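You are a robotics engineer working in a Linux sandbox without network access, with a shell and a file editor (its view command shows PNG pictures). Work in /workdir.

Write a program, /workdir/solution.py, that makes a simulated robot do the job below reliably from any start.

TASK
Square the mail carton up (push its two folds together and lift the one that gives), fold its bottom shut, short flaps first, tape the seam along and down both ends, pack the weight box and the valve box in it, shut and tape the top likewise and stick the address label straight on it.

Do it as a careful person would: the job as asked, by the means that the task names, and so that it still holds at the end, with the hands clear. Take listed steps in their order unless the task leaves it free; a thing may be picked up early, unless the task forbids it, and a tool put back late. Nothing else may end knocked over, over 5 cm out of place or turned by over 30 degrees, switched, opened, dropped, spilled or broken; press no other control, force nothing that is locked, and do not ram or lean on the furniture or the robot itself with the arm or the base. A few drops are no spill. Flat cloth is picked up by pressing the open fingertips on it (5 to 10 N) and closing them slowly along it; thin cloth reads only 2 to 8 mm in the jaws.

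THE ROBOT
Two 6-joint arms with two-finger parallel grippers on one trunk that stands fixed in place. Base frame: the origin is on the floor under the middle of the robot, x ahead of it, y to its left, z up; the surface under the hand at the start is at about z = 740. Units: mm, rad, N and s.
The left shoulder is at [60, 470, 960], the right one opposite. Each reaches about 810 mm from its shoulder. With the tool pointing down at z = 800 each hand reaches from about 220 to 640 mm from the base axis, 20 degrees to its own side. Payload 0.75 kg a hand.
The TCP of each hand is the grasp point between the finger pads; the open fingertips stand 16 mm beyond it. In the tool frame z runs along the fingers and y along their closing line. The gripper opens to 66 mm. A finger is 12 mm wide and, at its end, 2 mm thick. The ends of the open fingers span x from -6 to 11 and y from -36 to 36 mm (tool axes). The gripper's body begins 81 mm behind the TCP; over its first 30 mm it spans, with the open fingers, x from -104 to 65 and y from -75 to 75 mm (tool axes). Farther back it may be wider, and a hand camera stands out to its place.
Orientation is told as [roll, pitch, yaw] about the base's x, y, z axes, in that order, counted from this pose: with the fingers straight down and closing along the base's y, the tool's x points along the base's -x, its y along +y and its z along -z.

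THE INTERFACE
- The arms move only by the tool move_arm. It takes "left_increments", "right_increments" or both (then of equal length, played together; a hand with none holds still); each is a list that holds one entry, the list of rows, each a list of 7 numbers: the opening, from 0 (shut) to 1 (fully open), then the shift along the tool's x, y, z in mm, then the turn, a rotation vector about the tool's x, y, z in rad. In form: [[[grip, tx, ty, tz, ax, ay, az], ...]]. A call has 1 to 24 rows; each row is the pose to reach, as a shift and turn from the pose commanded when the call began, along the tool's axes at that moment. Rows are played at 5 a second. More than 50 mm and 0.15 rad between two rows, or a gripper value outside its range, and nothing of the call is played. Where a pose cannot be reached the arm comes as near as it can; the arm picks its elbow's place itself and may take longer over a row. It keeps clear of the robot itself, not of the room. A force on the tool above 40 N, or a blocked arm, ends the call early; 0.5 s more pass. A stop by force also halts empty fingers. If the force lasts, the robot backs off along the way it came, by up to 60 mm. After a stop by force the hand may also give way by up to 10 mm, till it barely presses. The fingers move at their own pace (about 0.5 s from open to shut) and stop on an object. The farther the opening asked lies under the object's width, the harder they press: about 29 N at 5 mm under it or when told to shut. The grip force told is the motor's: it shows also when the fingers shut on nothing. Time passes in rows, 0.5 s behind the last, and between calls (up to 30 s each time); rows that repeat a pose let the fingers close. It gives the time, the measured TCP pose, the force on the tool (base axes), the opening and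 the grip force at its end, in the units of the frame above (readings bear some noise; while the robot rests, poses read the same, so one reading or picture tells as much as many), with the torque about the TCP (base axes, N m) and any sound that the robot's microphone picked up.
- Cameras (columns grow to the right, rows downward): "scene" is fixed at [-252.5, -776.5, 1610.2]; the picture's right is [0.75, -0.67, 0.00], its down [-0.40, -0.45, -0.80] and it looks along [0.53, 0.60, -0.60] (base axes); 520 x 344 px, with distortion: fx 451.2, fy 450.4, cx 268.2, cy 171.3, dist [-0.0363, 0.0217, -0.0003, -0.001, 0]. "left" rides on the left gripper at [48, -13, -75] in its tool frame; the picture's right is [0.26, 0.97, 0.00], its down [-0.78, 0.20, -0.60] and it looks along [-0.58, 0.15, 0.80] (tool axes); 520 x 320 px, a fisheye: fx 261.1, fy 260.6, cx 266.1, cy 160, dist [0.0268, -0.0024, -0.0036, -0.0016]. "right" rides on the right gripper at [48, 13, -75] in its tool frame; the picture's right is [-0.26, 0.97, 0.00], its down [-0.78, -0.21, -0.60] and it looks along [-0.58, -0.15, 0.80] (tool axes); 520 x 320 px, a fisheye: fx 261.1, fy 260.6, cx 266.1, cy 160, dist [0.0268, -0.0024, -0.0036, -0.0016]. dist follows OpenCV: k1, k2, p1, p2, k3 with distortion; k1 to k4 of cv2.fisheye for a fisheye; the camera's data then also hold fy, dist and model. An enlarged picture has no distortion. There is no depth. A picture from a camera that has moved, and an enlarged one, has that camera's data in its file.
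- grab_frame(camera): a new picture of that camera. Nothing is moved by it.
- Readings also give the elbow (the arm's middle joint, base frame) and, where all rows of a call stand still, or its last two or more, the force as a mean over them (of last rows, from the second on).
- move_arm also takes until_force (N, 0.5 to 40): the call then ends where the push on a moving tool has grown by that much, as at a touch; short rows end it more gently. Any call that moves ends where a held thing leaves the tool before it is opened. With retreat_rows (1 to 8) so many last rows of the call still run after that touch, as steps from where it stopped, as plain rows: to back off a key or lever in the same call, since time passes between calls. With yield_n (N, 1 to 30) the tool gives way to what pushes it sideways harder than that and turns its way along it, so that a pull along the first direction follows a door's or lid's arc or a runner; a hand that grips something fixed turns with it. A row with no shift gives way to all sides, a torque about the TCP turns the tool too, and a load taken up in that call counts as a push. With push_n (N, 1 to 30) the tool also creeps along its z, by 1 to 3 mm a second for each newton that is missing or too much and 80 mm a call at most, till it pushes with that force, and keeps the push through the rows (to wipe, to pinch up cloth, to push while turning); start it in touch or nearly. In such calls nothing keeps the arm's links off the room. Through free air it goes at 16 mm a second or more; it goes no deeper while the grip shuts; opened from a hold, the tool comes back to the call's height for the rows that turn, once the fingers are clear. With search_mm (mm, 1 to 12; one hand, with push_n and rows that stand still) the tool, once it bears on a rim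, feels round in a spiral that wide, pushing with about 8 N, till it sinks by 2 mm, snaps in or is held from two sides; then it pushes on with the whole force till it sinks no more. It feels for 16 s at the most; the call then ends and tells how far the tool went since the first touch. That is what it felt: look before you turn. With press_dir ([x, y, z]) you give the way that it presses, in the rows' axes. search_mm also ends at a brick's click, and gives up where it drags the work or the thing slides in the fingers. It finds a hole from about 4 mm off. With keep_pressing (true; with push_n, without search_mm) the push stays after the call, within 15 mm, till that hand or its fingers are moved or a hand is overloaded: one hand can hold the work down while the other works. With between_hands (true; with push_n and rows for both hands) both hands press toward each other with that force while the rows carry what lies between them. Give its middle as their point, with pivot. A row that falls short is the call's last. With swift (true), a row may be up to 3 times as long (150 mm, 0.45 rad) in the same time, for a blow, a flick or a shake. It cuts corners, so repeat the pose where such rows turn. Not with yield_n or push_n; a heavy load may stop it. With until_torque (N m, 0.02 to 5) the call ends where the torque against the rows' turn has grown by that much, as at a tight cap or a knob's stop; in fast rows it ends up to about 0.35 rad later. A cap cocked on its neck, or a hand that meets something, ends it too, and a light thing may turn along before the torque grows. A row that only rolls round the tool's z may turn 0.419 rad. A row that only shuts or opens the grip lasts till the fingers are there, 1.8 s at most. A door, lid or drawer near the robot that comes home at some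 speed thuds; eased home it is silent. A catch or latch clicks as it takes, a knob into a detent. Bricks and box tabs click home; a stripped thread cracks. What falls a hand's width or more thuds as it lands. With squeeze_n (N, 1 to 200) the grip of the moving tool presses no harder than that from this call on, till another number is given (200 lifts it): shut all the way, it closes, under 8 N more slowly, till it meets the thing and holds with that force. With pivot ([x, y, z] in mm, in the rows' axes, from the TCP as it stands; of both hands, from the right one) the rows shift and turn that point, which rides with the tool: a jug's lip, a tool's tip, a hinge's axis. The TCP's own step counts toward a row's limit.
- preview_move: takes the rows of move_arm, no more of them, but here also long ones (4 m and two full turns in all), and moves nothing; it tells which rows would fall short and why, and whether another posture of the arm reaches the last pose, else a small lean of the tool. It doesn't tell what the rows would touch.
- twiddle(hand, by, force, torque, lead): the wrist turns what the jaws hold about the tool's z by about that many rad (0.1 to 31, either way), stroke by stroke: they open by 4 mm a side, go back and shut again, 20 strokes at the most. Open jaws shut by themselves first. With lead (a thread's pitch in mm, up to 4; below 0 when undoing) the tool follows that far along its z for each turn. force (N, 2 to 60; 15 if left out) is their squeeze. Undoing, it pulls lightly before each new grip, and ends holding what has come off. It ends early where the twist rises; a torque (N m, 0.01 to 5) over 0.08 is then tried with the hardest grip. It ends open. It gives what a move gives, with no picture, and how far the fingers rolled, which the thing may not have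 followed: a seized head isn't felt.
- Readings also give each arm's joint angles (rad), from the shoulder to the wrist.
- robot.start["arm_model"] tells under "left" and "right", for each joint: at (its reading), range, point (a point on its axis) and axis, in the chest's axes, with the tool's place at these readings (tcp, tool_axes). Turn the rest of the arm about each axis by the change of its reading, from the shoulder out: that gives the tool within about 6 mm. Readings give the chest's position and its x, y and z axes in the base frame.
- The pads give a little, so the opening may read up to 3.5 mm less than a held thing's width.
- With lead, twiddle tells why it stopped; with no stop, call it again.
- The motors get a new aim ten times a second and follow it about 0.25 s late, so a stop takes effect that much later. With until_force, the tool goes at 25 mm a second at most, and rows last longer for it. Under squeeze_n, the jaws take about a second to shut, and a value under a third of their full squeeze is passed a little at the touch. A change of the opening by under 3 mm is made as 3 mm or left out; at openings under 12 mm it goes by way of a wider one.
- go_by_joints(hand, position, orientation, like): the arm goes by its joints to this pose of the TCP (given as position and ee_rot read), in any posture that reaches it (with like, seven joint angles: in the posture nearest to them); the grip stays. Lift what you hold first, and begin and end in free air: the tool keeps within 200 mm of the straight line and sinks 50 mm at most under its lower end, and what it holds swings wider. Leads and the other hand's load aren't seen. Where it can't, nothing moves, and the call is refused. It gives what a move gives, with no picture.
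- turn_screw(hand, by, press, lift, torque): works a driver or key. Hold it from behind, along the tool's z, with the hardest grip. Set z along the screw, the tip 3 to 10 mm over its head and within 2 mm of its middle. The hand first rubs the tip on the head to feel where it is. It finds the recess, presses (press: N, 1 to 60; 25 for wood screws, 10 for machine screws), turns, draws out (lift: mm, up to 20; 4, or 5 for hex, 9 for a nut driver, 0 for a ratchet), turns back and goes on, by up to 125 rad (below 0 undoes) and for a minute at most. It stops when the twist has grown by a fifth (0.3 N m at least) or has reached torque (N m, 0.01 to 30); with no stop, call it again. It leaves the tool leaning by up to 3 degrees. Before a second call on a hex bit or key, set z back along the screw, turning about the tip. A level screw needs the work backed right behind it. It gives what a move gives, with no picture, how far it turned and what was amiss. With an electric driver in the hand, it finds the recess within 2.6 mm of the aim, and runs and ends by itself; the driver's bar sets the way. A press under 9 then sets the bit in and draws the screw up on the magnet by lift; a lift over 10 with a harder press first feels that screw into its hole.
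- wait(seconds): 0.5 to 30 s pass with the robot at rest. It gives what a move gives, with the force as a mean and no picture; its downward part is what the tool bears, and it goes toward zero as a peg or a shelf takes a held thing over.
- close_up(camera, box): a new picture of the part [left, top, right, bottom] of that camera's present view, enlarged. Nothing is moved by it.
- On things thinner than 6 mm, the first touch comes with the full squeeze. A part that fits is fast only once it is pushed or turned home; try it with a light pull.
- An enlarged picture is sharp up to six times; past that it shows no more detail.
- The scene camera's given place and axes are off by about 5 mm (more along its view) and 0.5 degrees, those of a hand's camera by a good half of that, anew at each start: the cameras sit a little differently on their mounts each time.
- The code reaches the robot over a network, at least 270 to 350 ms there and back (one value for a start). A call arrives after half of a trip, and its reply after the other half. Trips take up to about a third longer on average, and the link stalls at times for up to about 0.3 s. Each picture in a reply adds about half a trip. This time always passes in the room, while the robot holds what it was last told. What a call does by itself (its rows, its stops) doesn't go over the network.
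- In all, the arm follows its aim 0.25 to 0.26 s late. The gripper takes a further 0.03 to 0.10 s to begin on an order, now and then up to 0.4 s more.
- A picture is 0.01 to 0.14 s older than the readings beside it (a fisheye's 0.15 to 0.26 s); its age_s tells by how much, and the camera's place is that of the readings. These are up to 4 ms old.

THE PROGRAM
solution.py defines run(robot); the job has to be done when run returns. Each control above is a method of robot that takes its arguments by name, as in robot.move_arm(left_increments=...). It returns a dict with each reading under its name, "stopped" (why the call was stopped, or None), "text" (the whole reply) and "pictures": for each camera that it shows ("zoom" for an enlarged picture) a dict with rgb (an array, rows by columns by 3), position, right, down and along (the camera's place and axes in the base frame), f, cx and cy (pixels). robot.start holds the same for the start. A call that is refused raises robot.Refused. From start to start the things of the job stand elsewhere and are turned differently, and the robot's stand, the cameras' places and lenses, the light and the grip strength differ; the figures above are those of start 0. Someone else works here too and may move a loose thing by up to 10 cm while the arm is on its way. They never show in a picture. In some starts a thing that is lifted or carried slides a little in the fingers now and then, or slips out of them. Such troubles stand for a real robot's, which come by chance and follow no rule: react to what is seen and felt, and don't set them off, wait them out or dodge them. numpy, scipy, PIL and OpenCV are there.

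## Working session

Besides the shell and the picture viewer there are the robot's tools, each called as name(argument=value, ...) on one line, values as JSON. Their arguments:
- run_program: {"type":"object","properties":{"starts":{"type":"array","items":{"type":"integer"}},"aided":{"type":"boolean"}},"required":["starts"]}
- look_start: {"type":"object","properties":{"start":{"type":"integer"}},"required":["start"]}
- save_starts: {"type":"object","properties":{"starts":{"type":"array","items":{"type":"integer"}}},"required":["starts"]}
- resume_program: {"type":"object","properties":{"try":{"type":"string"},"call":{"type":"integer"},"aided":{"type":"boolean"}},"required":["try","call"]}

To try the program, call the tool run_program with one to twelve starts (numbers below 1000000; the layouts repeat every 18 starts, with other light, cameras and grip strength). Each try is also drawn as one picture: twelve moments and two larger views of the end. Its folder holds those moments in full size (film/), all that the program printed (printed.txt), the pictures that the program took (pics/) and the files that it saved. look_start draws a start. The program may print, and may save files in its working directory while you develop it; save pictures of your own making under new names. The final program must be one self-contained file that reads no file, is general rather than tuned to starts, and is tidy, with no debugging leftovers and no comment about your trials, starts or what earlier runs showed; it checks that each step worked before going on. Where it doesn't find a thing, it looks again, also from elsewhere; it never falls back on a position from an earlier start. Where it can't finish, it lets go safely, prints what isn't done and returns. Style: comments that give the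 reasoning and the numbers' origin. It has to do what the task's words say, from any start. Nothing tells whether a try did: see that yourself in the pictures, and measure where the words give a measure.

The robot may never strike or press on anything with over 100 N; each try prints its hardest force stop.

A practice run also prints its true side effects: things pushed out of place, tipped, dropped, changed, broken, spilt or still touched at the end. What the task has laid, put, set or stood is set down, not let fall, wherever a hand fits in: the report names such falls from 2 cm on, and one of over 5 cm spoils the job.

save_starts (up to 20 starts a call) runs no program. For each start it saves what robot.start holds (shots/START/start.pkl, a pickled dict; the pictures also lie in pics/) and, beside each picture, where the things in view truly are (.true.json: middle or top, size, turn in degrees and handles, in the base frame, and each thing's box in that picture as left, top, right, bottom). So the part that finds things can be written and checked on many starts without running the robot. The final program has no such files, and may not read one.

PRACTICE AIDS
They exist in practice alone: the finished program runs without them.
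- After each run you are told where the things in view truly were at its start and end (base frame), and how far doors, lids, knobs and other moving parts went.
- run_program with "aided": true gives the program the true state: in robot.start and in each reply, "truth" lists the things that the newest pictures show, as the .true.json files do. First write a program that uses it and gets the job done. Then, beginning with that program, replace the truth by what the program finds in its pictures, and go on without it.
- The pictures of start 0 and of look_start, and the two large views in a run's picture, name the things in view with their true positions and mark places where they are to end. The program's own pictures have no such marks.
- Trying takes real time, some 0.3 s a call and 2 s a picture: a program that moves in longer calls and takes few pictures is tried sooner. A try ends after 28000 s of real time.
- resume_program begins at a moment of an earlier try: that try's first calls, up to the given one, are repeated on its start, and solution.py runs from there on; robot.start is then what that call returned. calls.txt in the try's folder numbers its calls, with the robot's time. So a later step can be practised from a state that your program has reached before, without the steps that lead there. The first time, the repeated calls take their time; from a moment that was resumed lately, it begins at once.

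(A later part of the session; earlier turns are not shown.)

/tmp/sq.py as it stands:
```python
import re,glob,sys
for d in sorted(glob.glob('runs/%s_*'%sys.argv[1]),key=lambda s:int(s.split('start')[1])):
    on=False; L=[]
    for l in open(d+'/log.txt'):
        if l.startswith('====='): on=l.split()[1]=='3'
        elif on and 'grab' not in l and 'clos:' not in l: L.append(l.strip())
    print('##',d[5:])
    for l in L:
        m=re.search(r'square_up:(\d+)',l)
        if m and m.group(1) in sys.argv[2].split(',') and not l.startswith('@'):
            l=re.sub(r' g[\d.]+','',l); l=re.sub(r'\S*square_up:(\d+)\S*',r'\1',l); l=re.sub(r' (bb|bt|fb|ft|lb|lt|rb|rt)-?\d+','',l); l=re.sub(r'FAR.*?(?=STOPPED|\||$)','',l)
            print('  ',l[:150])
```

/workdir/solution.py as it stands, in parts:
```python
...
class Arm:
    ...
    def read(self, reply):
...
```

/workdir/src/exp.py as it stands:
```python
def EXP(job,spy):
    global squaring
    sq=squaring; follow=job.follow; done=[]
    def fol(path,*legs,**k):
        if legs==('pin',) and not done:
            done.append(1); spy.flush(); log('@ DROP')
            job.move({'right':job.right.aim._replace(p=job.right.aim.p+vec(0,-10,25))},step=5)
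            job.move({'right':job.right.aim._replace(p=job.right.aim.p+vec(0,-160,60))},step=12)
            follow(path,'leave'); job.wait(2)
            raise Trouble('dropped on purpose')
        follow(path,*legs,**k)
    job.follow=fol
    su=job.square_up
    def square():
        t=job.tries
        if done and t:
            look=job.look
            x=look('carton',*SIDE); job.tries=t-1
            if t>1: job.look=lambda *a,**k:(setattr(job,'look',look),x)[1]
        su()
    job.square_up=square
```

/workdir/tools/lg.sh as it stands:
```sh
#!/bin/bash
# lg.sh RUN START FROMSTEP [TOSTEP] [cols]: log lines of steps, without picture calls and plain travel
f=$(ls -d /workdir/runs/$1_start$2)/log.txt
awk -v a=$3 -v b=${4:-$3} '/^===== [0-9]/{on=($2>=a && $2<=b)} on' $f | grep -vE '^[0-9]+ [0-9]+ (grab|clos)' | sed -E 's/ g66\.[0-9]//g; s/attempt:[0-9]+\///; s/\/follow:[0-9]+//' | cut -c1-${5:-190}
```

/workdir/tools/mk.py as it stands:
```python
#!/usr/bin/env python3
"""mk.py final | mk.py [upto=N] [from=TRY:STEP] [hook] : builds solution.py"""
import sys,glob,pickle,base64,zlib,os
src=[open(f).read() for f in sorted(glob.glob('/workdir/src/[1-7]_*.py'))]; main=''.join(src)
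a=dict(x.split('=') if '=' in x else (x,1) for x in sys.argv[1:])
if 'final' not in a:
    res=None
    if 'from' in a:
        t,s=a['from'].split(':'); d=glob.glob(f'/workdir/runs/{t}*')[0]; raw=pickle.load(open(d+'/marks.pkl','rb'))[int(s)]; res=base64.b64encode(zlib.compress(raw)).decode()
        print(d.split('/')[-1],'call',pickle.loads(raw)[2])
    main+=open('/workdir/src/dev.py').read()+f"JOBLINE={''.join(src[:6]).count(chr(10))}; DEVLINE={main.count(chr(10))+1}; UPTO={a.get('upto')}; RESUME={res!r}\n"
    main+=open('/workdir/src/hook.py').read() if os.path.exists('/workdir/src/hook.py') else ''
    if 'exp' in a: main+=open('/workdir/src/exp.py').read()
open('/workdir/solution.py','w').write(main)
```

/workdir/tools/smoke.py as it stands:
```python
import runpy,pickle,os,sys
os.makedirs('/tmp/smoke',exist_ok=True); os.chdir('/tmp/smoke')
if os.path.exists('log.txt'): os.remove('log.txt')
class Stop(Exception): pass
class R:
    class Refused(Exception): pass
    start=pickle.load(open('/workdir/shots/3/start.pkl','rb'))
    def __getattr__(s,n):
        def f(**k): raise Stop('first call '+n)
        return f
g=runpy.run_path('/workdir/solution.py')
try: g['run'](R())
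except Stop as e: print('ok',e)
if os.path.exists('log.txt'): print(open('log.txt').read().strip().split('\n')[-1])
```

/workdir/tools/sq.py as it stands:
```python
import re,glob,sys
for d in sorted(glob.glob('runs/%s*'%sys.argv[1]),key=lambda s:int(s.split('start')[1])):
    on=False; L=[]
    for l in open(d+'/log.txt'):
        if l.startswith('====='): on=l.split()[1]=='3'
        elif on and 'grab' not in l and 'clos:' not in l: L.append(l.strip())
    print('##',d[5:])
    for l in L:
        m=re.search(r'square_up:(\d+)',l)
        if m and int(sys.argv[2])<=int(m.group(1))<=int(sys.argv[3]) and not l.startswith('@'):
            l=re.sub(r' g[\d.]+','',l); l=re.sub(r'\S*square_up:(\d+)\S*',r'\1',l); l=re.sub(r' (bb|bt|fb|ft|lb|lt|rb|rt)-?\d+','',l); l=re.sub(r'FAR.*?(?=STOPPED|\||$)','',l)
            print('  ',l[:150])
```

run_program(starts=[26,24,25,31,34,33], aided=true)

```text
start 26: the program ran to its end; ended at 437 s after 154 calls; force stops 0; side effects: none; picture: runs/082_start26/film.png
truly, at the start (base frame, mm): mail carton middle [442.0, -198.0, 742.0], turned -65.0 degrees; weight box middle [445.0, 63.0, 758.0], turned -62.0 degrees; mail carton inside top [402.0, -217.0, 828.0], turned -65.0 degrees; valve box middle [324.0, 25.0, 760.0], turned -70.0 degrees; address label middle [585.0, 51.0, 815.0], turned -75.0 degrees; mail carton left bottom flap middle [346.0, -204.0, 749.0], turned to 0.0 degrees (shut 90.0, open 0.0); mail carton front bottom flap middle [357.0, -238.0, 742.0], turned to 0.0 degrees (shut 90.0, open 0.0); mail carton left wall middle [427.0, -166.0, 749.0], turned to 2.0 degrees (shut 90.0, open 0.0); mail carton back bottom flap middle [429.0, -392.0, 752.0], turned to 0.0 degrees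 (shut 90.0, open 0.0); mail carton left top flap middle [509.0, -128.0, 749.0], turned to 0.0 degrees (shut 90.0, open 0.0); mail carton back wall middle [514.0, -352.0, 752.0], turned to 178.0 degrees (shut 90.0, open 0.0); mail carton front top flap middle [527.0, -159.0, 742.0], turned to 0.0 degrees (shut 90.0, open 0.0); mail carton right bottom flap middle [447.0, -422.0, 745.0], turned to -0.0 degrees (shut 90.0, open 0.0); mail carton back top flap middle [599.0, -313.0, 752.0], turned to 0.0 degrees (shut 90.0, open 0.0); label feeder middle [610.0, 58.0, 777.0], turned -75.0 degrees
truly, at the end (base frame, mm): mail carton middle [441.0, -236.0, 742.0], turned -73.0 degrees; weight box middle [358.0, 222.0, 758.0], turned 1.0 degrees; mail carton inside top [399.0, -249.0, 828.0], turned -73.0 degrees; valve box middle [359.0, 354.0, 760.0], turned 0.0 degrees; address label middle [585.0, 51.0, 815.0], turned -75.0 degrees; mail carton back bottom flap middle [397.0, -407.0, 825.0], turned to 0.0 degrees (shut 90.0, open 0.0); mail carton right bottom flap middle [414.0, -450.0, 782.0], turned to -0.0 degrees (shut 90.0, open 0.0); red tape gun middle [456.0, -610.0, 769.0], turned -7.0 degrees; mail carton back wall middle [486.0, -379.0, 825.0], turned to 152.3 degrees (shut 90.0, open 0.0); mail carton right wall middle [500.0, -423.0, 782.0], turned to 27.7 degrees (shut 90.0, open 0.0); mail carton back top flap middle [576.0, -351.0, 825.0], turned to 0.0 degrees (shut 90.0, open 0.0); mail carton right top flap middle [586.0, -396.0, 782.0], turned to -0.0 degrees (shut 90.0, open 0.0); mail carton front bottom flap middle [352.0, -264.0, 742.0], turned to 0.4 degrees (shut 90.0, open 0.0); mail carton left bottom flap middle [342.0, -219.0, 785.0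], turned to 0.0 degrees (shut 90.0, open 0.0)
truly, parts that move: mail carton left bottom flap turns from 90 (shut) to 0 (open) degrees: 0 at the start, 0 to 0 on the way, 0 at the end; mail carton front bottom flap turns from 90 (shut) to 0 (open) degrees: 0 at the start, 0 to 0.4 on the way, 0.4 at the end; mail carton left wall turns from 90 (shut) to 0 (open) degrees: 2 at the start, 2 to 93.8 on the way, 27.8 at the end; mail carton back bottom flap turns from 90 (shut) to 0 (open) degrees: 0 at the start, 0 to 0 on the way, 0 at the end; mail carton left top flap turns from 90 (shut) to 0 (open) degrees: 0 at the start, 0 to 0 on the way, 0 at the end; mail carton back wall turns from 90 (shut) to 0 (open) degrees: 178 at the start, 86.2 to 178 on the way, 152.3 at the end; mail carton front top flap turns from 90 (shut) to 0 (open) degrees: 0 at the start, 0 to 1 on the way, 1 at the end; mail carton right bottom flap turns from 90 (shut) to 0 (open) degrees: -0 at the start, -0 to -0 on the way, -0 at the end
Trouble: dropped on purpose.
Trouble: a place is out of reach.
Trouble: a place is out of reach.
Trouble: a place is out of reach.
Trouble: a place is out of reach.

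start 24: the program ran to its end; ended at 490 s after 189 calls; force stops 0; side effects: none; picture: runs/082_start24/film.png
truly, at the start (base frame, mm): mail carton middle [390.0, -215.0, 742.0], turned -90.0 degrees; weight box middle [355.0, 58.0, 758.0], turned 87.0 degrees; mail carton inside top [345.0, -215.0, 828.0], turned -90.0 degrees; valve box middle [280.0, 20.0, 760.0], turned -86.0 degrees; address label middle [515.0, 30.0, 815.0], turned -90.0 degrees; mail carton back wall middle [390.0, -385.0, 752.0], turned to 178.0 degrees (shut 90.0, open 0.0); mail carton back top flap middle [484.0, -385.0, 752.0], turned to 0.0 degrees (shut 90.0, open 0.0); mail carton right wall middle [390.0, -420.0, 745.0], turned to 2.0 degrees (shut 90.0, open 0.0); mail carton right top flap middle [480.0, -420.0, 745.0], turned to -0.0 degrees (shut 90.0, open 0.0); mail carton back bottom flap middle [296.0, -385.0, 752.0], turned to 0.0 degrees (shut 90.0, open 0.0); mail carton right bottom flap middle [300.0, -420.0, 745.0], turned to -0.0 degrees (shut 90.0, open 0.0); mail carton front top flap middle [484.0, -215.0, 742.0], turned to 0.0 degrees (shut 90.0, open 0.0); mail carton left wall middle [390.0, -180.0, 749.0], turned to 2.0 degrees (shut 90.0, open 0.0); mail carton left top flap middle [480.0, -180.0, 749.0], turned to 0.0 degrees (shut 90.0, open 0.0); mail carton front bottom flap middle [296.0, -215.0, 742.0], turned to 0.0 degrees (shut 90.0, open 0.0); mail carton left bottom flap middle [300.0, -180.0, 749.0], turned to 0.0 degrees (shut 90.0, open 0.0)
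truly, at the end (base frame, mm): mail carton middle [402.0, -253.0, 742.0], turned -84.0 degrees; weight box middle [362.0, 224.0, 758.0], turned 0.0 degrees; mail carton inside top [358.0, -257.0, 828.0], turned -84.0 degrees; valve box middle [296.0, 356.0, 760.0], turned 1.0 degrees; address label middle [515.0, 30.0, 815.0], turned -90.0 degrees; mail carton back bottom flap middle [325.0, -419.0, 809.0], turned to 0.4 degrees (shut 90.0, open 0.0); mail carton right bottom flap middle [333.0, -461.0, 773.0], turned to -0.1 degrees (shut 90.0, open 0.0); mail carton back wall middle [418.0, -410.0, 809.0], turned to 158.1 degrees (shut 90.0, open 0.0); red tape gun middle [364.0, -656.0, 769.0], turned 10.0 degrees; mail carton right wall middle [423.0, -452.0, 774.0], turned to 21.9 degrees (shut 90.0, open 0.0); mail carton back top flap middle [512.0, -400.0, 809.0], turned to 0.0 degrees (shut 90.0, open 0.0); mail carton right top flap middle [512.0, -442.0, 774.0], turned to 0.0 degrees (shut 90.0, open 0.0); mail carton front bottom flap middle [309.0, -262.0, 742.0], turned to 0.5 degrees (shut 90.0, open 0.0); mail carton left bottom flap middle [309.0, -221.0, 777.0], turned to 0.3 degrees (shut 90.0, open 0.0); mail carton left wall middle [398.0, -211.0, 777.0], turned to 21.9 degrees (shut 90.0, open 0.0)
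truly, parts that move: mail carton back wall turns from 90 (shut) to 0 (open) degrees: 178 at the start, 86.9 to 178 on the way, 158.1 at the end; mail carton back top flap turns from 90 (shut) to 0 (open) degrees: 0 at the start, 0 to 0 on the way, 0 at the end; mail carton right wall turns from 90 (shut) to 0 (open) degrees: 2 at the start, 2 to 93.1 on the way, 21.9 at the end; mail carton right top flap turns from 90 (shut) to 0 (open) degrees: -0 at the start, -0 to -0 on the way, 0 at the end; mail carton back bottom flap turns from 90 (shut) to 0 (open) degrees: 0 at the start, 0 to 0.5 on the way, 0.4 at the end; mail carton right bottom flap turns from 90 (shut) to 0 (open) degrees: -0 at the start, -0.1 to -0 on the way, -0.1 at the end; mail carton front top flap turns from 90 (shut) to 0 (open) degrees: 0 at the start, 0 to 1 on the way, 0.9 at the end; mail carton left wall turns from 90 (shut) to 0 (open) degrees: 2 at the start, 2 to 93.1 on the way, 21.9 at the end
Trouble: dropped on purpose.
Trouble: the fold did not give.
Trouble: a place is out of reach.
Trouble: a place is out of reach.
Trouble: a place is out of reach.

start 25: the program ran to its end; ended at 385 s after 163 calls; force stops 0; side effects: none; picture: runs/082_start25/film.png
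truly, at the start (base frame, mm): mail carton middle [413.0, -110.0, 742.0], turned -93.0 degrees; weight box middle [408.0, 106.0, 758.0], turned 16.0 degrees; mail carton inside top [369.0, -108.0, 828.0], turned -93.0 degrees; valve box middle [266.0, 86.0, 760.0], turned -86.0 degrees; address label middle [528.0, 152.0, 815.0], turned -94.0 degrees; mail carton back bottom flap middle [311.0, -275.0, 752.0], turned to 0.0 degrees (shut 90.0, open 0.0); mail carton back wall middle [405.0, -280.0, 752.0], turned to 178.0 degrees (shut 90.0, open 0.0); mail carton front bottom flap middle [320.0, -105.0, 742.0], turned to 0.0 degrees (shut 90.0, open 0.0); mail carton left bottom flap middle [325.0, -70.0, 749.0], turned to 0.0 degrees (shut 90.0, open 0.0); mail carton back top flap middle [499.0, -284.0, 752.0], turned to 0.0 degrees (shut 90.0, open 0.0); mail carton left wall middle [415.0, -75.0, 749.0], turned to 2.0 degrees (shut 90.0, open 0.0); mail carton front top flap middle [507.0, -115.0, 742.0], turned to 0.0 degrees (shut 90.0, open 0.0); mail carton left top flap middle [505.0, -79.0, 749.0], turned to 0.0 degrees (shut 90.0, open 0.0); label feeder middle [554.0, 150.0, 777.0], turned -94.0 degrees; red tape gun middle [419.0, -546.0, 769.0], turned 23.0 degrees
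truly, at the end (base frame, mm): mail carton middle [384.0, -224.0, 742.0], turned -96.0 degrees; weight box middle [364.0, 284.0, 758.0], turned 1.0 degrees; address label middle [528.0, 152.0, 815.0], turned -94.0 degrees; mail carton back bottom flap middle [291.0, -209.0, 915.0], turned to 0.0 degrees (shut 90.0, open 0.0); mail carton left bottom flap middle [308.0, -91.0, 829.0], turned to 0.0 degrees (shut 90.0, open 0.0); mail carton back wall middle [385.0, -219.0, 915.0], turned to 88.5 degrees (shut 90.0, open 0.0); mail carton left wall middle [397.0, -101.0, 829.0], turned to 91.5 degrees (shut 90.0, open 0.0); mail carton right bottom flap middle [282.0, -333.0, 829.0], turned to 0.0 degrees (shut 90.0, open 0.0); mail carton right wall middle [371.0, -343.0, 829.0], turned to 91.5 degrees (shut 90.0, open 0.0); mail carton back top flap middle [478.0, -229.0, 915.0], turned to 0.0 degrees (shut 90.0, open 0.0); mail carton left top flap middle [487.0, -110.0, 829.0], turned to 0.0 degrees (shut 90.0, open 0.0); mail carton front bottom flap middle [291.0, -214.0, 742.0], turned to 0.0 degrees (shut 90.0, open 0.0); mail carton right top flap middle [461.0, -353.0, 829.0], turned to -0.0 degrees (shut 90.0, open 0.0); mail carton front top flap middle [478.0, -234.0, 742.0], turned to 0.2 degrees (shut 90.0, open 0.0); label feeder middle [554.0, 150.0, 777.0], turned -94.0 degrees; red tape gun middle [419.0, -546.0, 769.0], turned 23.0 degrees
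truly, parts that move: mail carton back bottom flap turns from 90 (shut) to 0 (open) degrees: 0 at the start, 0 to 0 on the way, 0 at the end; mail carton back wall turns from 90 (shut) to 0 (open) degrees: 178 at the start, 46 to 178 on the way, 88.5 at the end; mail carton front bottom flap turns from 90 (shut) to 0 (open) degrees: 0 at the start, 0 to 0 on the way, 0 at the end; mail carton left bottom flap turns from 90 (shut) to 0 (open) degrees: 0 at the start, 0 to 0 on the way, 0 at the end; mail carton back top flap turns from 90 (shut) to 0 (open) degrees: 0 at the start, 0 to 0 on the way, 0 at the end; mail carton left wall turns from 90 (shut) to 0 (open) degrees: 2 at the start, 2 to 134 on the way, 91.5 at the end; mail carton front top flap turns from 90 (shut) to 0 (open) degrees: 0 at the start, 0 to 0.2 on the way, 0.2 at the end; mail carton left top flap turns from 90 (shut) to 0 (open) degrees: 0 at the start, 0 to 0 on the way, 0 at the end
Trouble: dropped on purpose.

start 31: the program ran to its end; ended at 774 s after 314 calls; force stops 0; side effects: none; picture: runs/082_start31/film.png
truly, at the start (base frame, mm): mail carton middle [414.0, 18.0, 742.0], turned -109.0 degrees; weight box middle [336.0, 238.0, 758.0], turned -97.0 degrees; mail carton inside top [372.0, 32.0, 828.0], turned -109.0 degrees; valve box middle [222.0, 144.0, 760.0], turned -97.0 degrees; address label middle [439.0, 237.0, 815.0], turned -67.0 degrees; label feeder middle [463.0, 247.0, 777.0], turned -67.0 degrees; mail carton back wall middle [360.0, -143.0, 752.0], turned to 178.0 degrees (shut 90.0, open 0.0); mail carton back bottom flap middle [271.0, -113.0, 752.0], turned to 0.0 degrees (shut 90.0, open 0.0); mail carton front bottom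 flap middle [325.0, 48.0, 742.0], turned to 0.0 degrees (shut 90.0, open 0.0); mail carton left wall middle [425.0, 52.0, 749.0], turned to 2.0 degrees (shut 90.0, open 0.0); mail carton left bottom flap middle [340.0, 80.0, 749.0], turned to 0.0 degrees (shut 90.0, open 0.0); mail carton right wall middle [349.0, -176.0, 745.0], turned to 2.0 degrees (shut 90.0, open 0.0); mail carton right bottom flap middle [264.0, -148.0, 745.0], turned to -0.0 degrees (shut 90.0, open 0.0); mail carton back top flap middle [449.0, -173.0, 752.0], turned to 0.0 degrees (shut 90.0, open 0.0); mail carton front top flap middle [503.0, -12.0, 742.0], turned to 0.0 degrees (shut 90.0, open 0.0); mail carton left top flap middle [510.0, 23.0, 749.0], turned to 0.0 degrees (shut 90.0, open 0.0)
truly, at the end (base frame, mm): mail carton middle [453.0, -233.0, 742.0], turned -77.0 degrees; weight box middle [346.0, 542.0, 758.0], turned -180.0 degrees; valve box middle [302.0, 364.0, 760.0], turned -179.0 degrees; address label middle [439.0, 237.0, 815.0], turned -67.0 degrees; mail carton back bottom flap middle [361.0, -252.0, 915.0], turned to 0.4 degrees (shut 90.0, open 0.0); mail carton left bottom flap middle [338.0, -133.0, 829.0], turned to 0.3 degrees (shut 90.0, open 0.0); mail carton left wall middle [426.0, -113.0, 829.0], turned to 90.6 degrees (shut 90.0, open 0.0); mail carton back wall middle [452.0, -231.0, 915.0], turned to 89.4 degrees (shut 90.0, open 0.0); mail carton right bottom flap middle [392.0, -371.0, 829.0], turned to -0.0 degrees (shut 90.0, open 0.0); mail carton left top flap middle [514.0, -93.0, 829.0], turned to 0.0 degrees (shut 90.0, open 0.0); mail carton back top flap middle [544.0, -210.0, 915.0], turned to 0.1 degrees (shut 90.0, open 0.0); mail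 carton right wall middle [479.0, -351.0, 829.0], turned to 90.6 degrees (shut 90.0, open 0.0); mail carton front bottom flap middle [361.0, -253.0, 742.0], turned to 0.0 degrees (shut 90.0, open 0.0); mail carton right top flap middle [567.0, -331.0, 829.0], turned to -0.0 degrees (shut 90.0, open 0.0); red tape gun middle [358.0, -561.0, 769.0], turned 16.0 degrees; label feeder middle [463.0, 247.0, 777.0], turned -67.0 degrees
truly, parts that move: mail carton back wall turns from 90 (shut) to 0 (open) degrees: 178 at the start, 46 to 178 on the way, 89.4 at the end; mail carton back bottom flap turns from 90 (shut) to 0 (open) degrees: 0 at the start, -0.2 to 0.5 on the way, 0.4 at the end; mail carton front bottom flap turns from 90 (shut) to 0 (open) degrees: 0 at the start, 0 to 0.3 on the way, 0 at the end; mail carton left wall turns from 90 (shut) to 0 (open) degrees: 2 at the start, 2 to 134 on the way, 90.6 at the end; mail carton left bottom flap turns from 90 (shut) to 0 (open) degrees: 0 at the start, 0 to 0.4 on the way, 0.3 at the end; mail carton right wall turns from 90 (shut) to 0 (open) degrees: 2 at the start, 2 to 134 on the way, 90.6 at the end; mail carton right bottom flap turns from 90 (shut) to 0 (open) degrees: -0 at the start, -0.1 to 1.9 on the way, -0 at the end; mail carton back top flap turns from 90 (shut) to 0 (open) degrees: 0 at the start, 0 to 0.1 on the way, 0.1 at the end
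Trouble: dropped on purpose.
Trouble: the fold did not give.
Trouble: an arm was stopped on its way.
Trouble: the carton has moved.

start 34: the program ran to its end; ended at 370 s after 165 calls; force stops 0; side effects: none; picture: runs/082_start34/film.png
truly, at the start (base frame, mm): mail carton middle [447.0, -146.0, 742.0], turned -59.0 degrees; weight box middle [490.0, 116.0, 758.0], turned 75.0 degrees; mail carton inside top [409.0, -169.0, 828.0], turned -59.0 degrees; valve box middle [373.0, 102.0, 760.0], turned -76.0 degrees; address label middle [654.0, 144.0, 815.0], turned -92.0 degrees; mail carton left bottom flap middle [352.0, -162.0, 749.0], turned to 0.0 degrees (shut 90.0, open 0.0); mail carton front bottom flap middle [367.0, -194.0, 742.0], turned to 0.0 degrees (shut 90.0, open 0.0); mail carton left wall middle [429.0, -116.0, 749.0], turned to 2.0 degrees (shut 90.0, open 0.0); mail carton left top flap middle [506.0, -70.0, 749.0], turned to 0.0 degrees (shut 90.0, open 0.0); mail carton front top flap middle [528.0, -98.0, 742.0], turned to 0.0 degrees (shut 90.0, open 0.0); mail carton back bottom flap middle [454.0, -340.0, 752.0], turned to 0.0 degrees (shut 90.0, open 0.0); mail carton back wall middle [535.0, -292.0, 752.0], turned to 178.0 degrees (shut 90.0, open 0.0); mail carton right bottom flap middle [476.0, -368.0, 745.0], turned to -0.0 degrees (shut 90.0, open 0.0); mail carton back top flap middle [615.0, -243.0, 752.0], turned to 0.0 degrees (shut 90.0, open 0.0)
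truly, at the end (base frame, mm): mail carton middle [430.0, -185.0, 742.0], turned -73.0 degrees; weight box middle [365.0, 277.0, 758.0], turned 0.0 degrees; valve box middle [364.0, 453.0, 760.0], turned 1.0 degrees; address label middle [654.0, 144.0, 815.0], turned -92.0 degrees; mail carton back bottom flap middle [340.0, -212.0, 915.0], turned to 0.1 degrees (shut 90.0, open 0.0); mail carton left bottom flap middle [309.0, -95.0, 829.0], turned to 0.0 degrees (shut 90.0, open 0.0); mail carton left wall middle [395.0, -68.0, 829.0], turned to 90.4 degrees (shut 90.0, open 0.0); mail carton back wall middle [430.0, -184.0, 915.0], turned to 89.6 degrees (shut 90.0, open 0.0); mail carton left top flap middle [481.0, -42.0, 829.0], turned to 0.0 degrees (shut 90.0, open 0.0); mail carton right bottom flap middle [380.0, -328.0, 829.0], turned to -0.0 degrees (shut 90.0, open 0.0); mail carton back top flap middle [520.0, -157.0, 915.0], turned to 0.1 degrees (shut 90.0, open 0.0); mail carton right wall middle [466.0, -301.0, 829.0], turned to 90.4 degrees (shut 90.0, open 0.0); mail carton front bottom flap middle [341.0, -213.0, 742.0], turned to 0.6 degrees (shut 90.0, open 0.0); mail carton right top flap middle [552.0, -275.0, 829.0], turned to -0.0 degrees (shut 90.0, open 0.0); mail carton front top flap middle [520.0, -158.0, 742.0], turned to 0.9 degrees (shut 90.0, open 0.0)
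truly, parts that move: mail carton left bottom flap turns from 90 (shut) to 0 (open) degrees: 0 at the start, 0 to 0 on the way, 0 at the end; mail carton front bottom flap turns from 90 (shut) to 0 (open) degrees: 0 at the start, 0 to 0.6 on the way, 0.6 at the end; mail carton left wall turns from 90 (shut) to 0 (open) degrees: 2 at the start, 2 to 133.6 on the way, 90.4 at the end; mail carton left top flap turns from 90 (shut) to 0 (open) degrees: 0 at the start, 0 to 0 on the way, 0 at the end; mail carton front top flap turns from 90 (shut) to 0 (open) degrees: 0 at the start, 0 to 1.1 on the way, 0.9 at the end; mail carton back bottom flap turns from 90 (shut) to 0 (open) degrees: 0 at the start, 0 to 0.1 on the way, 0.1 at the end; mail carton back wall turns from 90 (shut) to 0 (open) degrees: 178 at the start, 46.4 to 178 on the way, 89.6 at the end; mail carton right bottom flap turns from 90 (shut) to 0 (open) degrees: -0 at the start, -0 to -0 on the way, -0 at the end
Trouble: dropped on purpose.

start 33: the program ran to its end; ended at 380 s after 164 calls; force stops 0; side effects: none; picture: runs/082_start33/film.png
truly, at the start (base frame, mm): mail carton middle [440.0, -15.0, 742.0], turned -90.0 degrees; weight box middle [448.0, 301.0, 758.0], turned 141.0 degrees; mail carton inside top [395.0, -15.0, 828.0], turned -90.0 degrees; valve box middle [328.0, 313.0, 760.0], turned 105.0 degrees; address label middle [565.0, 230.0, 815.0], turned -90.0 degrees; mail carton front bottom flap middle [346.0, -15.0, 742.0], turned to 0.0 degrees (shut 90.0, open 0.0); mail carton left bottom flap middle [350.0, 20.0, 749.0], turned to 0.0 degrees (shut 90.0, open 0.0); mail carton back bottom flap middle [346.0, -185.0, 752.0], turned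 to 0.0 degrees (shut 90.0, open 0.0); mail carton left wall middle [440.0, 20.0, 749.0], turned to 2.0 degrees (shut 90.0, open 0.0); mail carton back wall middle [440.0, -185.0, 752.0], turned to 178.0 degrees (shut 90.0, open 0.0); label feeder middle [591.0, 230.0, 777.0], turned -90.0 degrees; mail carton left top flap middle [530.0, 20.0, 749.0], turned to 0.0 degrees (shut 90.0, open 0.0); mail carton front top flap middle [534.0, -15.0, 742.0], turned to 0.0 degrees (shut 90.0, open 0.0); mail carton back top flap middle [534.0, -185.0, 752.0], turned to 0.0 degrees (shut 90.0, open 0.0)
truly, at the end (base frame, mm): mail carton middle [395.0, -67.0, 742.0], turned -92.0 degrees; weight box middle [358.0, 362.0, 758.0], turned -179.0 degrees; valve box middle [366.0, 541.0, 760.0], turned 90.0 degrees; address label middle [565.0, 230.0, 815.0], turned -90.0 degrees; mail carton back bottom flap middle [302.0, -63.0, 915.0], turned to 0.0 degrees (shut 90.0, open 0.0); mail carton right bottom flap middle [301.0, -185.0, 829.0], turned to -0.0 degrees (shut 90.0, open 0.0); mail carton back wall middle [395.0, -66.0, 915.0], turned to 89.8 degrees (shut 90.0, open 0.0); mail carton left bottom flap middle [310.0, 58.0, 829.0], turned to 0.0 degrees (shut 90.0, open 0.0); mail carton right wall middle [391.0, -188.0, 829.0], turned to 90.2 degrees (shut 90.0, open 0.0); mail carton left wall middle [399.0, 55.0, 829.0], turned to 90.2 degrees (shut 90.0, open 0.0); mail carton back top flap middle [489.0, -69.0, 915.0], turned to 0.1 degrees (shut 90.0, open 0.0); mail carton right top flap middle [481.0, -191.0, 829.0], turned to -0.0 degrees (shut 90.0, open 0.0); mail carton front bottom flap middle [302.0, -64.0, 742.0], turned to 0.5 degrees (shut 90.0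, open 0.0); mail carton left top flap middle [489.0, 52.0, 829.0], turned to 0.0 degrees (shut 90.0, open 0.0); mail carton front top flap middle [489.0, -70.0, 742.0], turned to 1.0 degrees (shut 90.0, open 0.0); red tape gun middle [414.0, -456.0, 769.0], turned 10.0 degrees
truly, parts that move: mail carton front bottom flap turns from 90 (shut) to 0 (open) degrees: 0 at the start, 0 to 0.6 on the way, 0.5 at the end; mail carton left bottom flap turns from 90 (shut) to 0 (open) degrees: 0 at the start, 0 to 0 on the way, 0 at the end; mail carton back bottom flap turns from 90 (shut) to 0 (open) degrees: 0 at the start, 0 to 0 on the way, 0 at the end; mail carton left wall turns from 90 (shut) to 0 (open) degrees: 2 at the start, 2 to 133 on the way, 90.2 at the end; mail carton back wall turns from 90 (shut) to 0 (open) degrees: 178 at the start, 47 to 178 on the way, 89.8 at the end; mail carton left top flap turns from 90 (shut) to 0 (open) degrees: 0 at the start, 0 to 0 on the way, 0 at the end; mail carton front top flap turns from 90 (shut) to 0 (open) degrees: 0 at the start, 0 to 1.1 on the way, 1 at the end; mail carton back top flap turns from 90 (shut) to 0 (open) degrees: 0 at the start, 0 to 0.1 on the way, 0.1 at the end
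Trouble: dropped on purpose.
```

```bash
cd /workdir; grep -n "self.follow(path, 'press', step=4)\|self.follow(path, leg, step=7)" src/7_job.py; for s in 26 24 25 31 34 33; do python3 tools/sq.py 082_start$s 283 288 | head -4 | cut -c1-135; done; for s in 26 24 31; do echo "## $s"; bash tools/lg.sh 082 $s 3 3 250 | grep -E "TROUB|STOPPED|lay_out" | sed -E 's/ (bb|bt|fb|ft|lb|lt|rb|rt)-?[0-9]+//g' | cut -c1-220 | head -14; done
```

```text
282:            self.follow(path, 'press', step=4)
287:                self.follow(path, leg, step=7)
## 082_start26
   93 226 287 l[398 -93 757] e[1 3 1] F[2 -4 3] r[548 -425 861] e[-1 -2 8] F[14 -14 5] | C[447, -210, 743] y25 t0 lw34
   94 229 287 l[400 -94 757] e[2 3 0] F[3 -2 0] r[525 -370 918] e[-1 2 8] F[11 -5 5] | C[451, -214, 744] y25 t1 lw64
   95 232 287 l[404 -98 757] e[4 2 1] F[3 -1 -5] r[494 -302 938] e[-1 3 8] F[11 1 7] | K[454 -218 832] y25 t2 lw94
## 082_start24
   116 244 287 l[384 -85 758] e[1 4 1] F[5 -4 1] r[455 -443 859] e[1 1 6] F[1 -14 3] | C[410, -208, 743] y11 t0 lw33
   117 248 287 l[387 -85 757] e[4 5 -1] F[6 -4 -2] r[445 -387 917] e[2 0 7] F[3 -5 2] | C[413, -212, 744] y11 t1 lw62
   118 251 287 l[386 -94 759] e[2 1 3] F[0 1 0] r[430 -315 938] e[1 1 9] F[-1 -2 6] | K[413 -221 834] y11 t2 lw93
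## 082_start25
   115 238 287 l[411 -10 757] e[9 10 1] F[9 0 1] r[369 -375 856] e[2 4 3] F[0 -7 -4] | C[394, -138, 742] y-6 t0 lw31
   116 241 287 l[408 -32 761] e[8 6 3] F[2 6 1] r[372 -339 916] e[2 0 6] F[0 -6 -1] | C[391, -164, 746] y-7 t2 lw62
   117 244 287 l[407 -53 757] e[10 5 0] F[1 7 5] r[380 -283 938] e[3 0 9] F[-5 -4 10] | K[389 -190 832] y-7 t2 lw90
## 082_start31
   137 321 287 l[381 42 757] e[2 10 0] F[-6 21 18] r[456 -313 860] e[-1 7 6] F[0 -10 -1] | C[413, -82, 742] y12 t0 lw33
   138 324 287 l[391 -5 757] e[2 6 -1] F[-7 15 8] r[453 -302 917] e[-1 4 7] F[-2 -6 0] | C[423, -134, 744] y12 t1 lw63
   139 326 287 l[400 -55 756] e[2 2 0] F[-6 10 7] r[447 -276 938] e[-1 1 9] F[-8 -5 -2] | K[434 -186 832] y13 t2 lw92
## 082_start34
   115 226 287 l[383 -26 757] e[0 2 1] F[3 -5 -1] r[528 -358 863] e[1 1 9] F[15 -12 4] | C[434, -147, 742] y23 t0 lw35
   116 230 287 l[380 -21 757] e[1 1 -1] F[6 -7 -4] r[500 -296 920] e[-1 3 10] F[10 -3 6] | C[432, -144, 744] y23 t1 lw65
   117 233 287 l[379 -17 756] e[2 0 0] F[-1 1 5] r[469 -223 938] e[1 1 9] F[2 -1 1] | K[431 -141 832] y23 t2 lw93
## 082_start33
   115 230 287 l[410 121 757] e[5 9 1] F[6 4 1] r[414 -244 862] e[3 4 8] F[0 -12 1] | C[407, -12, 742] y1 t0 lw33
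   116 234 287 l[410 119 757] e[5 8 -1] F[0 9 7] r[411 -190 917] e[1 1 7] F[-6 -10 4] | C[406, -17, 744] y1 t1 lw62
   117 237 287 l[410 113 756] e[6 6 0] F[3 5 5] r[411 -118 939] e[2 0 9] F[-6 -6 5] | K[407 -27 832] y1 t2 lw91
## 26
@ TROUBLE dropped on purpose ['square_up:294']
@ TROUBLE a place is out of reach ['square_up:275', 'follow:31', 'move:-1249', 'check:-1511']
@ TROUBLE a place is out of reach ['square_up:268', 'lay_out:253', 'close_in:44', 'approach:-195', 'check:-1511']
@ TROUBLE a place is out of reach ['square_up:268', 'lay_out:253', 'close_in:44', 'approach:-195', 'check:-1511']
@ TROUBLE a place is out of reach ['square_up:268', 'lay_out:253', 'close_in:44', 'approach:-195', 'check:-1511']
## 24
@ TROUBLE dropped on purpose ['square_up:294']
@ TROUBLE the fold did not give ['square_up:290', 'check:-1511']
@ TROUBLE a place is out of reach ['square_up:268', 'lay_out:253', 'close_in:44', 'approach:-195', 'check:-1511']
@ TROUBLE a place is out of reach ['square_up:268', 'lay_out:253', 'close_in:44', 'approach:-195', 'check:-1511']
@ TROUBLE a place is out of reach ['square_up:268', 'lay_out:253', 'close_in:44', 'approach:-195', 'check:-1511']
## 31
@ TROUBLE dropped on purpose ['square_up:294']
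@ TROUBLE the fold did not give ['square_up:290', 'check:-1511']
212 497 lay_out:250/take_gun:361 r[319 -512 770] e[1 0 -1] F[2 -2 4] g21.8
213 501 take_gun:366 r[319 -512 820] e[0 0 0] F[-3 0 0] g0.0 STOPPED stopped in row 8 (right hand): the held thing left the tool; the commanded pose is now the | C[425, -175, 742] y10 t0 lw28
@ TROUBLE an arm was stopped on its way ['square_up:268', 'lay_out:250', 'take_gun:366', 'follow:31', 'move:-1246', 'play:-1281', 'go_on:-1275']
237 576 lay_out:250/take_gun:361 r[315 -514 772] e[-1 0 1] F[3 0 5] g21.8
239 583 lay_out:250/take_gun:367 r[313 -511 918] e[-3 3 -3] F[6 -2 -6] g21.6
240 585 lay_out:251/lay_gun:379 r[314 -588 917] e[-3 4 -4] F[-3 6 -4] g21.6 | C[424, -147, 742] y5 t0 lw28
@ TROUBLE the carton has moved ['square_up:275', 'close_in:45', 'glance:-36']
259 633 lay_out:253/close_in:44 l[340 -48 943] e[0 1 -4] F[-9 14 -3] g41.1 | C[424, -147, 742] y5 t0 lw28
260 634 lay_out:253/close_in:44 r[353 -257 953] e[-4 0 1] F[-6 -4 -1] g39.8 | C[424, -147, 742] y5 t0 lw28
265 639 lay_out:253/close_in:47 l[339 -50 848] e[-1 0 -4] F[0 1 -5] g41.1 r[355 -258 856] e[-2 -1 -2] F[-7 -2 1] g39.8
266 640 lay_out:253/close_in:47 l[340 -50 853] e[0 0 1] F[-1 1 -4] g41.1 r[357 -258 857] e[-1 -1 -1] F[-6 -4 1] g39.8
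270 643 lay_out:255 l[341 -51 855] e[1 -1 2] F[-7 10 0] g41.1 r[356 -258 857] e[-1 0 -1] F[3 1 -2] g39.8
```

```bash
cd /workdir; echo > src/exp.py; python3 tools/mk.py final; awk 'length>120{print FILENAME": "FNR": "length}' src/[1-7]*.py; python3 -m pyflakes solution.py 2>&1 | head; python3 - <<'E'
import ast,re,collections
s=open('/workdir/solution.py').read(); t=ast.parse(s)
words=collections.Counter(re.findall(r'\w+',s))
for n in ast.walk(t):
    if isinstance(n,(ast.FunctionDef,ast.ClassDef)) and words[n.name]<2: print('unused',n.name)
    if isinstance(n,ast.Name) and isinstance(n.ctx,ast.Store) and words[n.id]<2: print('unused',n.id)
print(len(s),s.count('\n'))
E
python3 tools/mk.py && python3 tools/smoke.py
```

```text
src/4_paths.py: 214: 127
src/4_paths.py: 336: 121
src/6_look.py: 80: 123
python3.13: No module named pyflakes
unused run
105714 2161
Stop: first call move_arm
```

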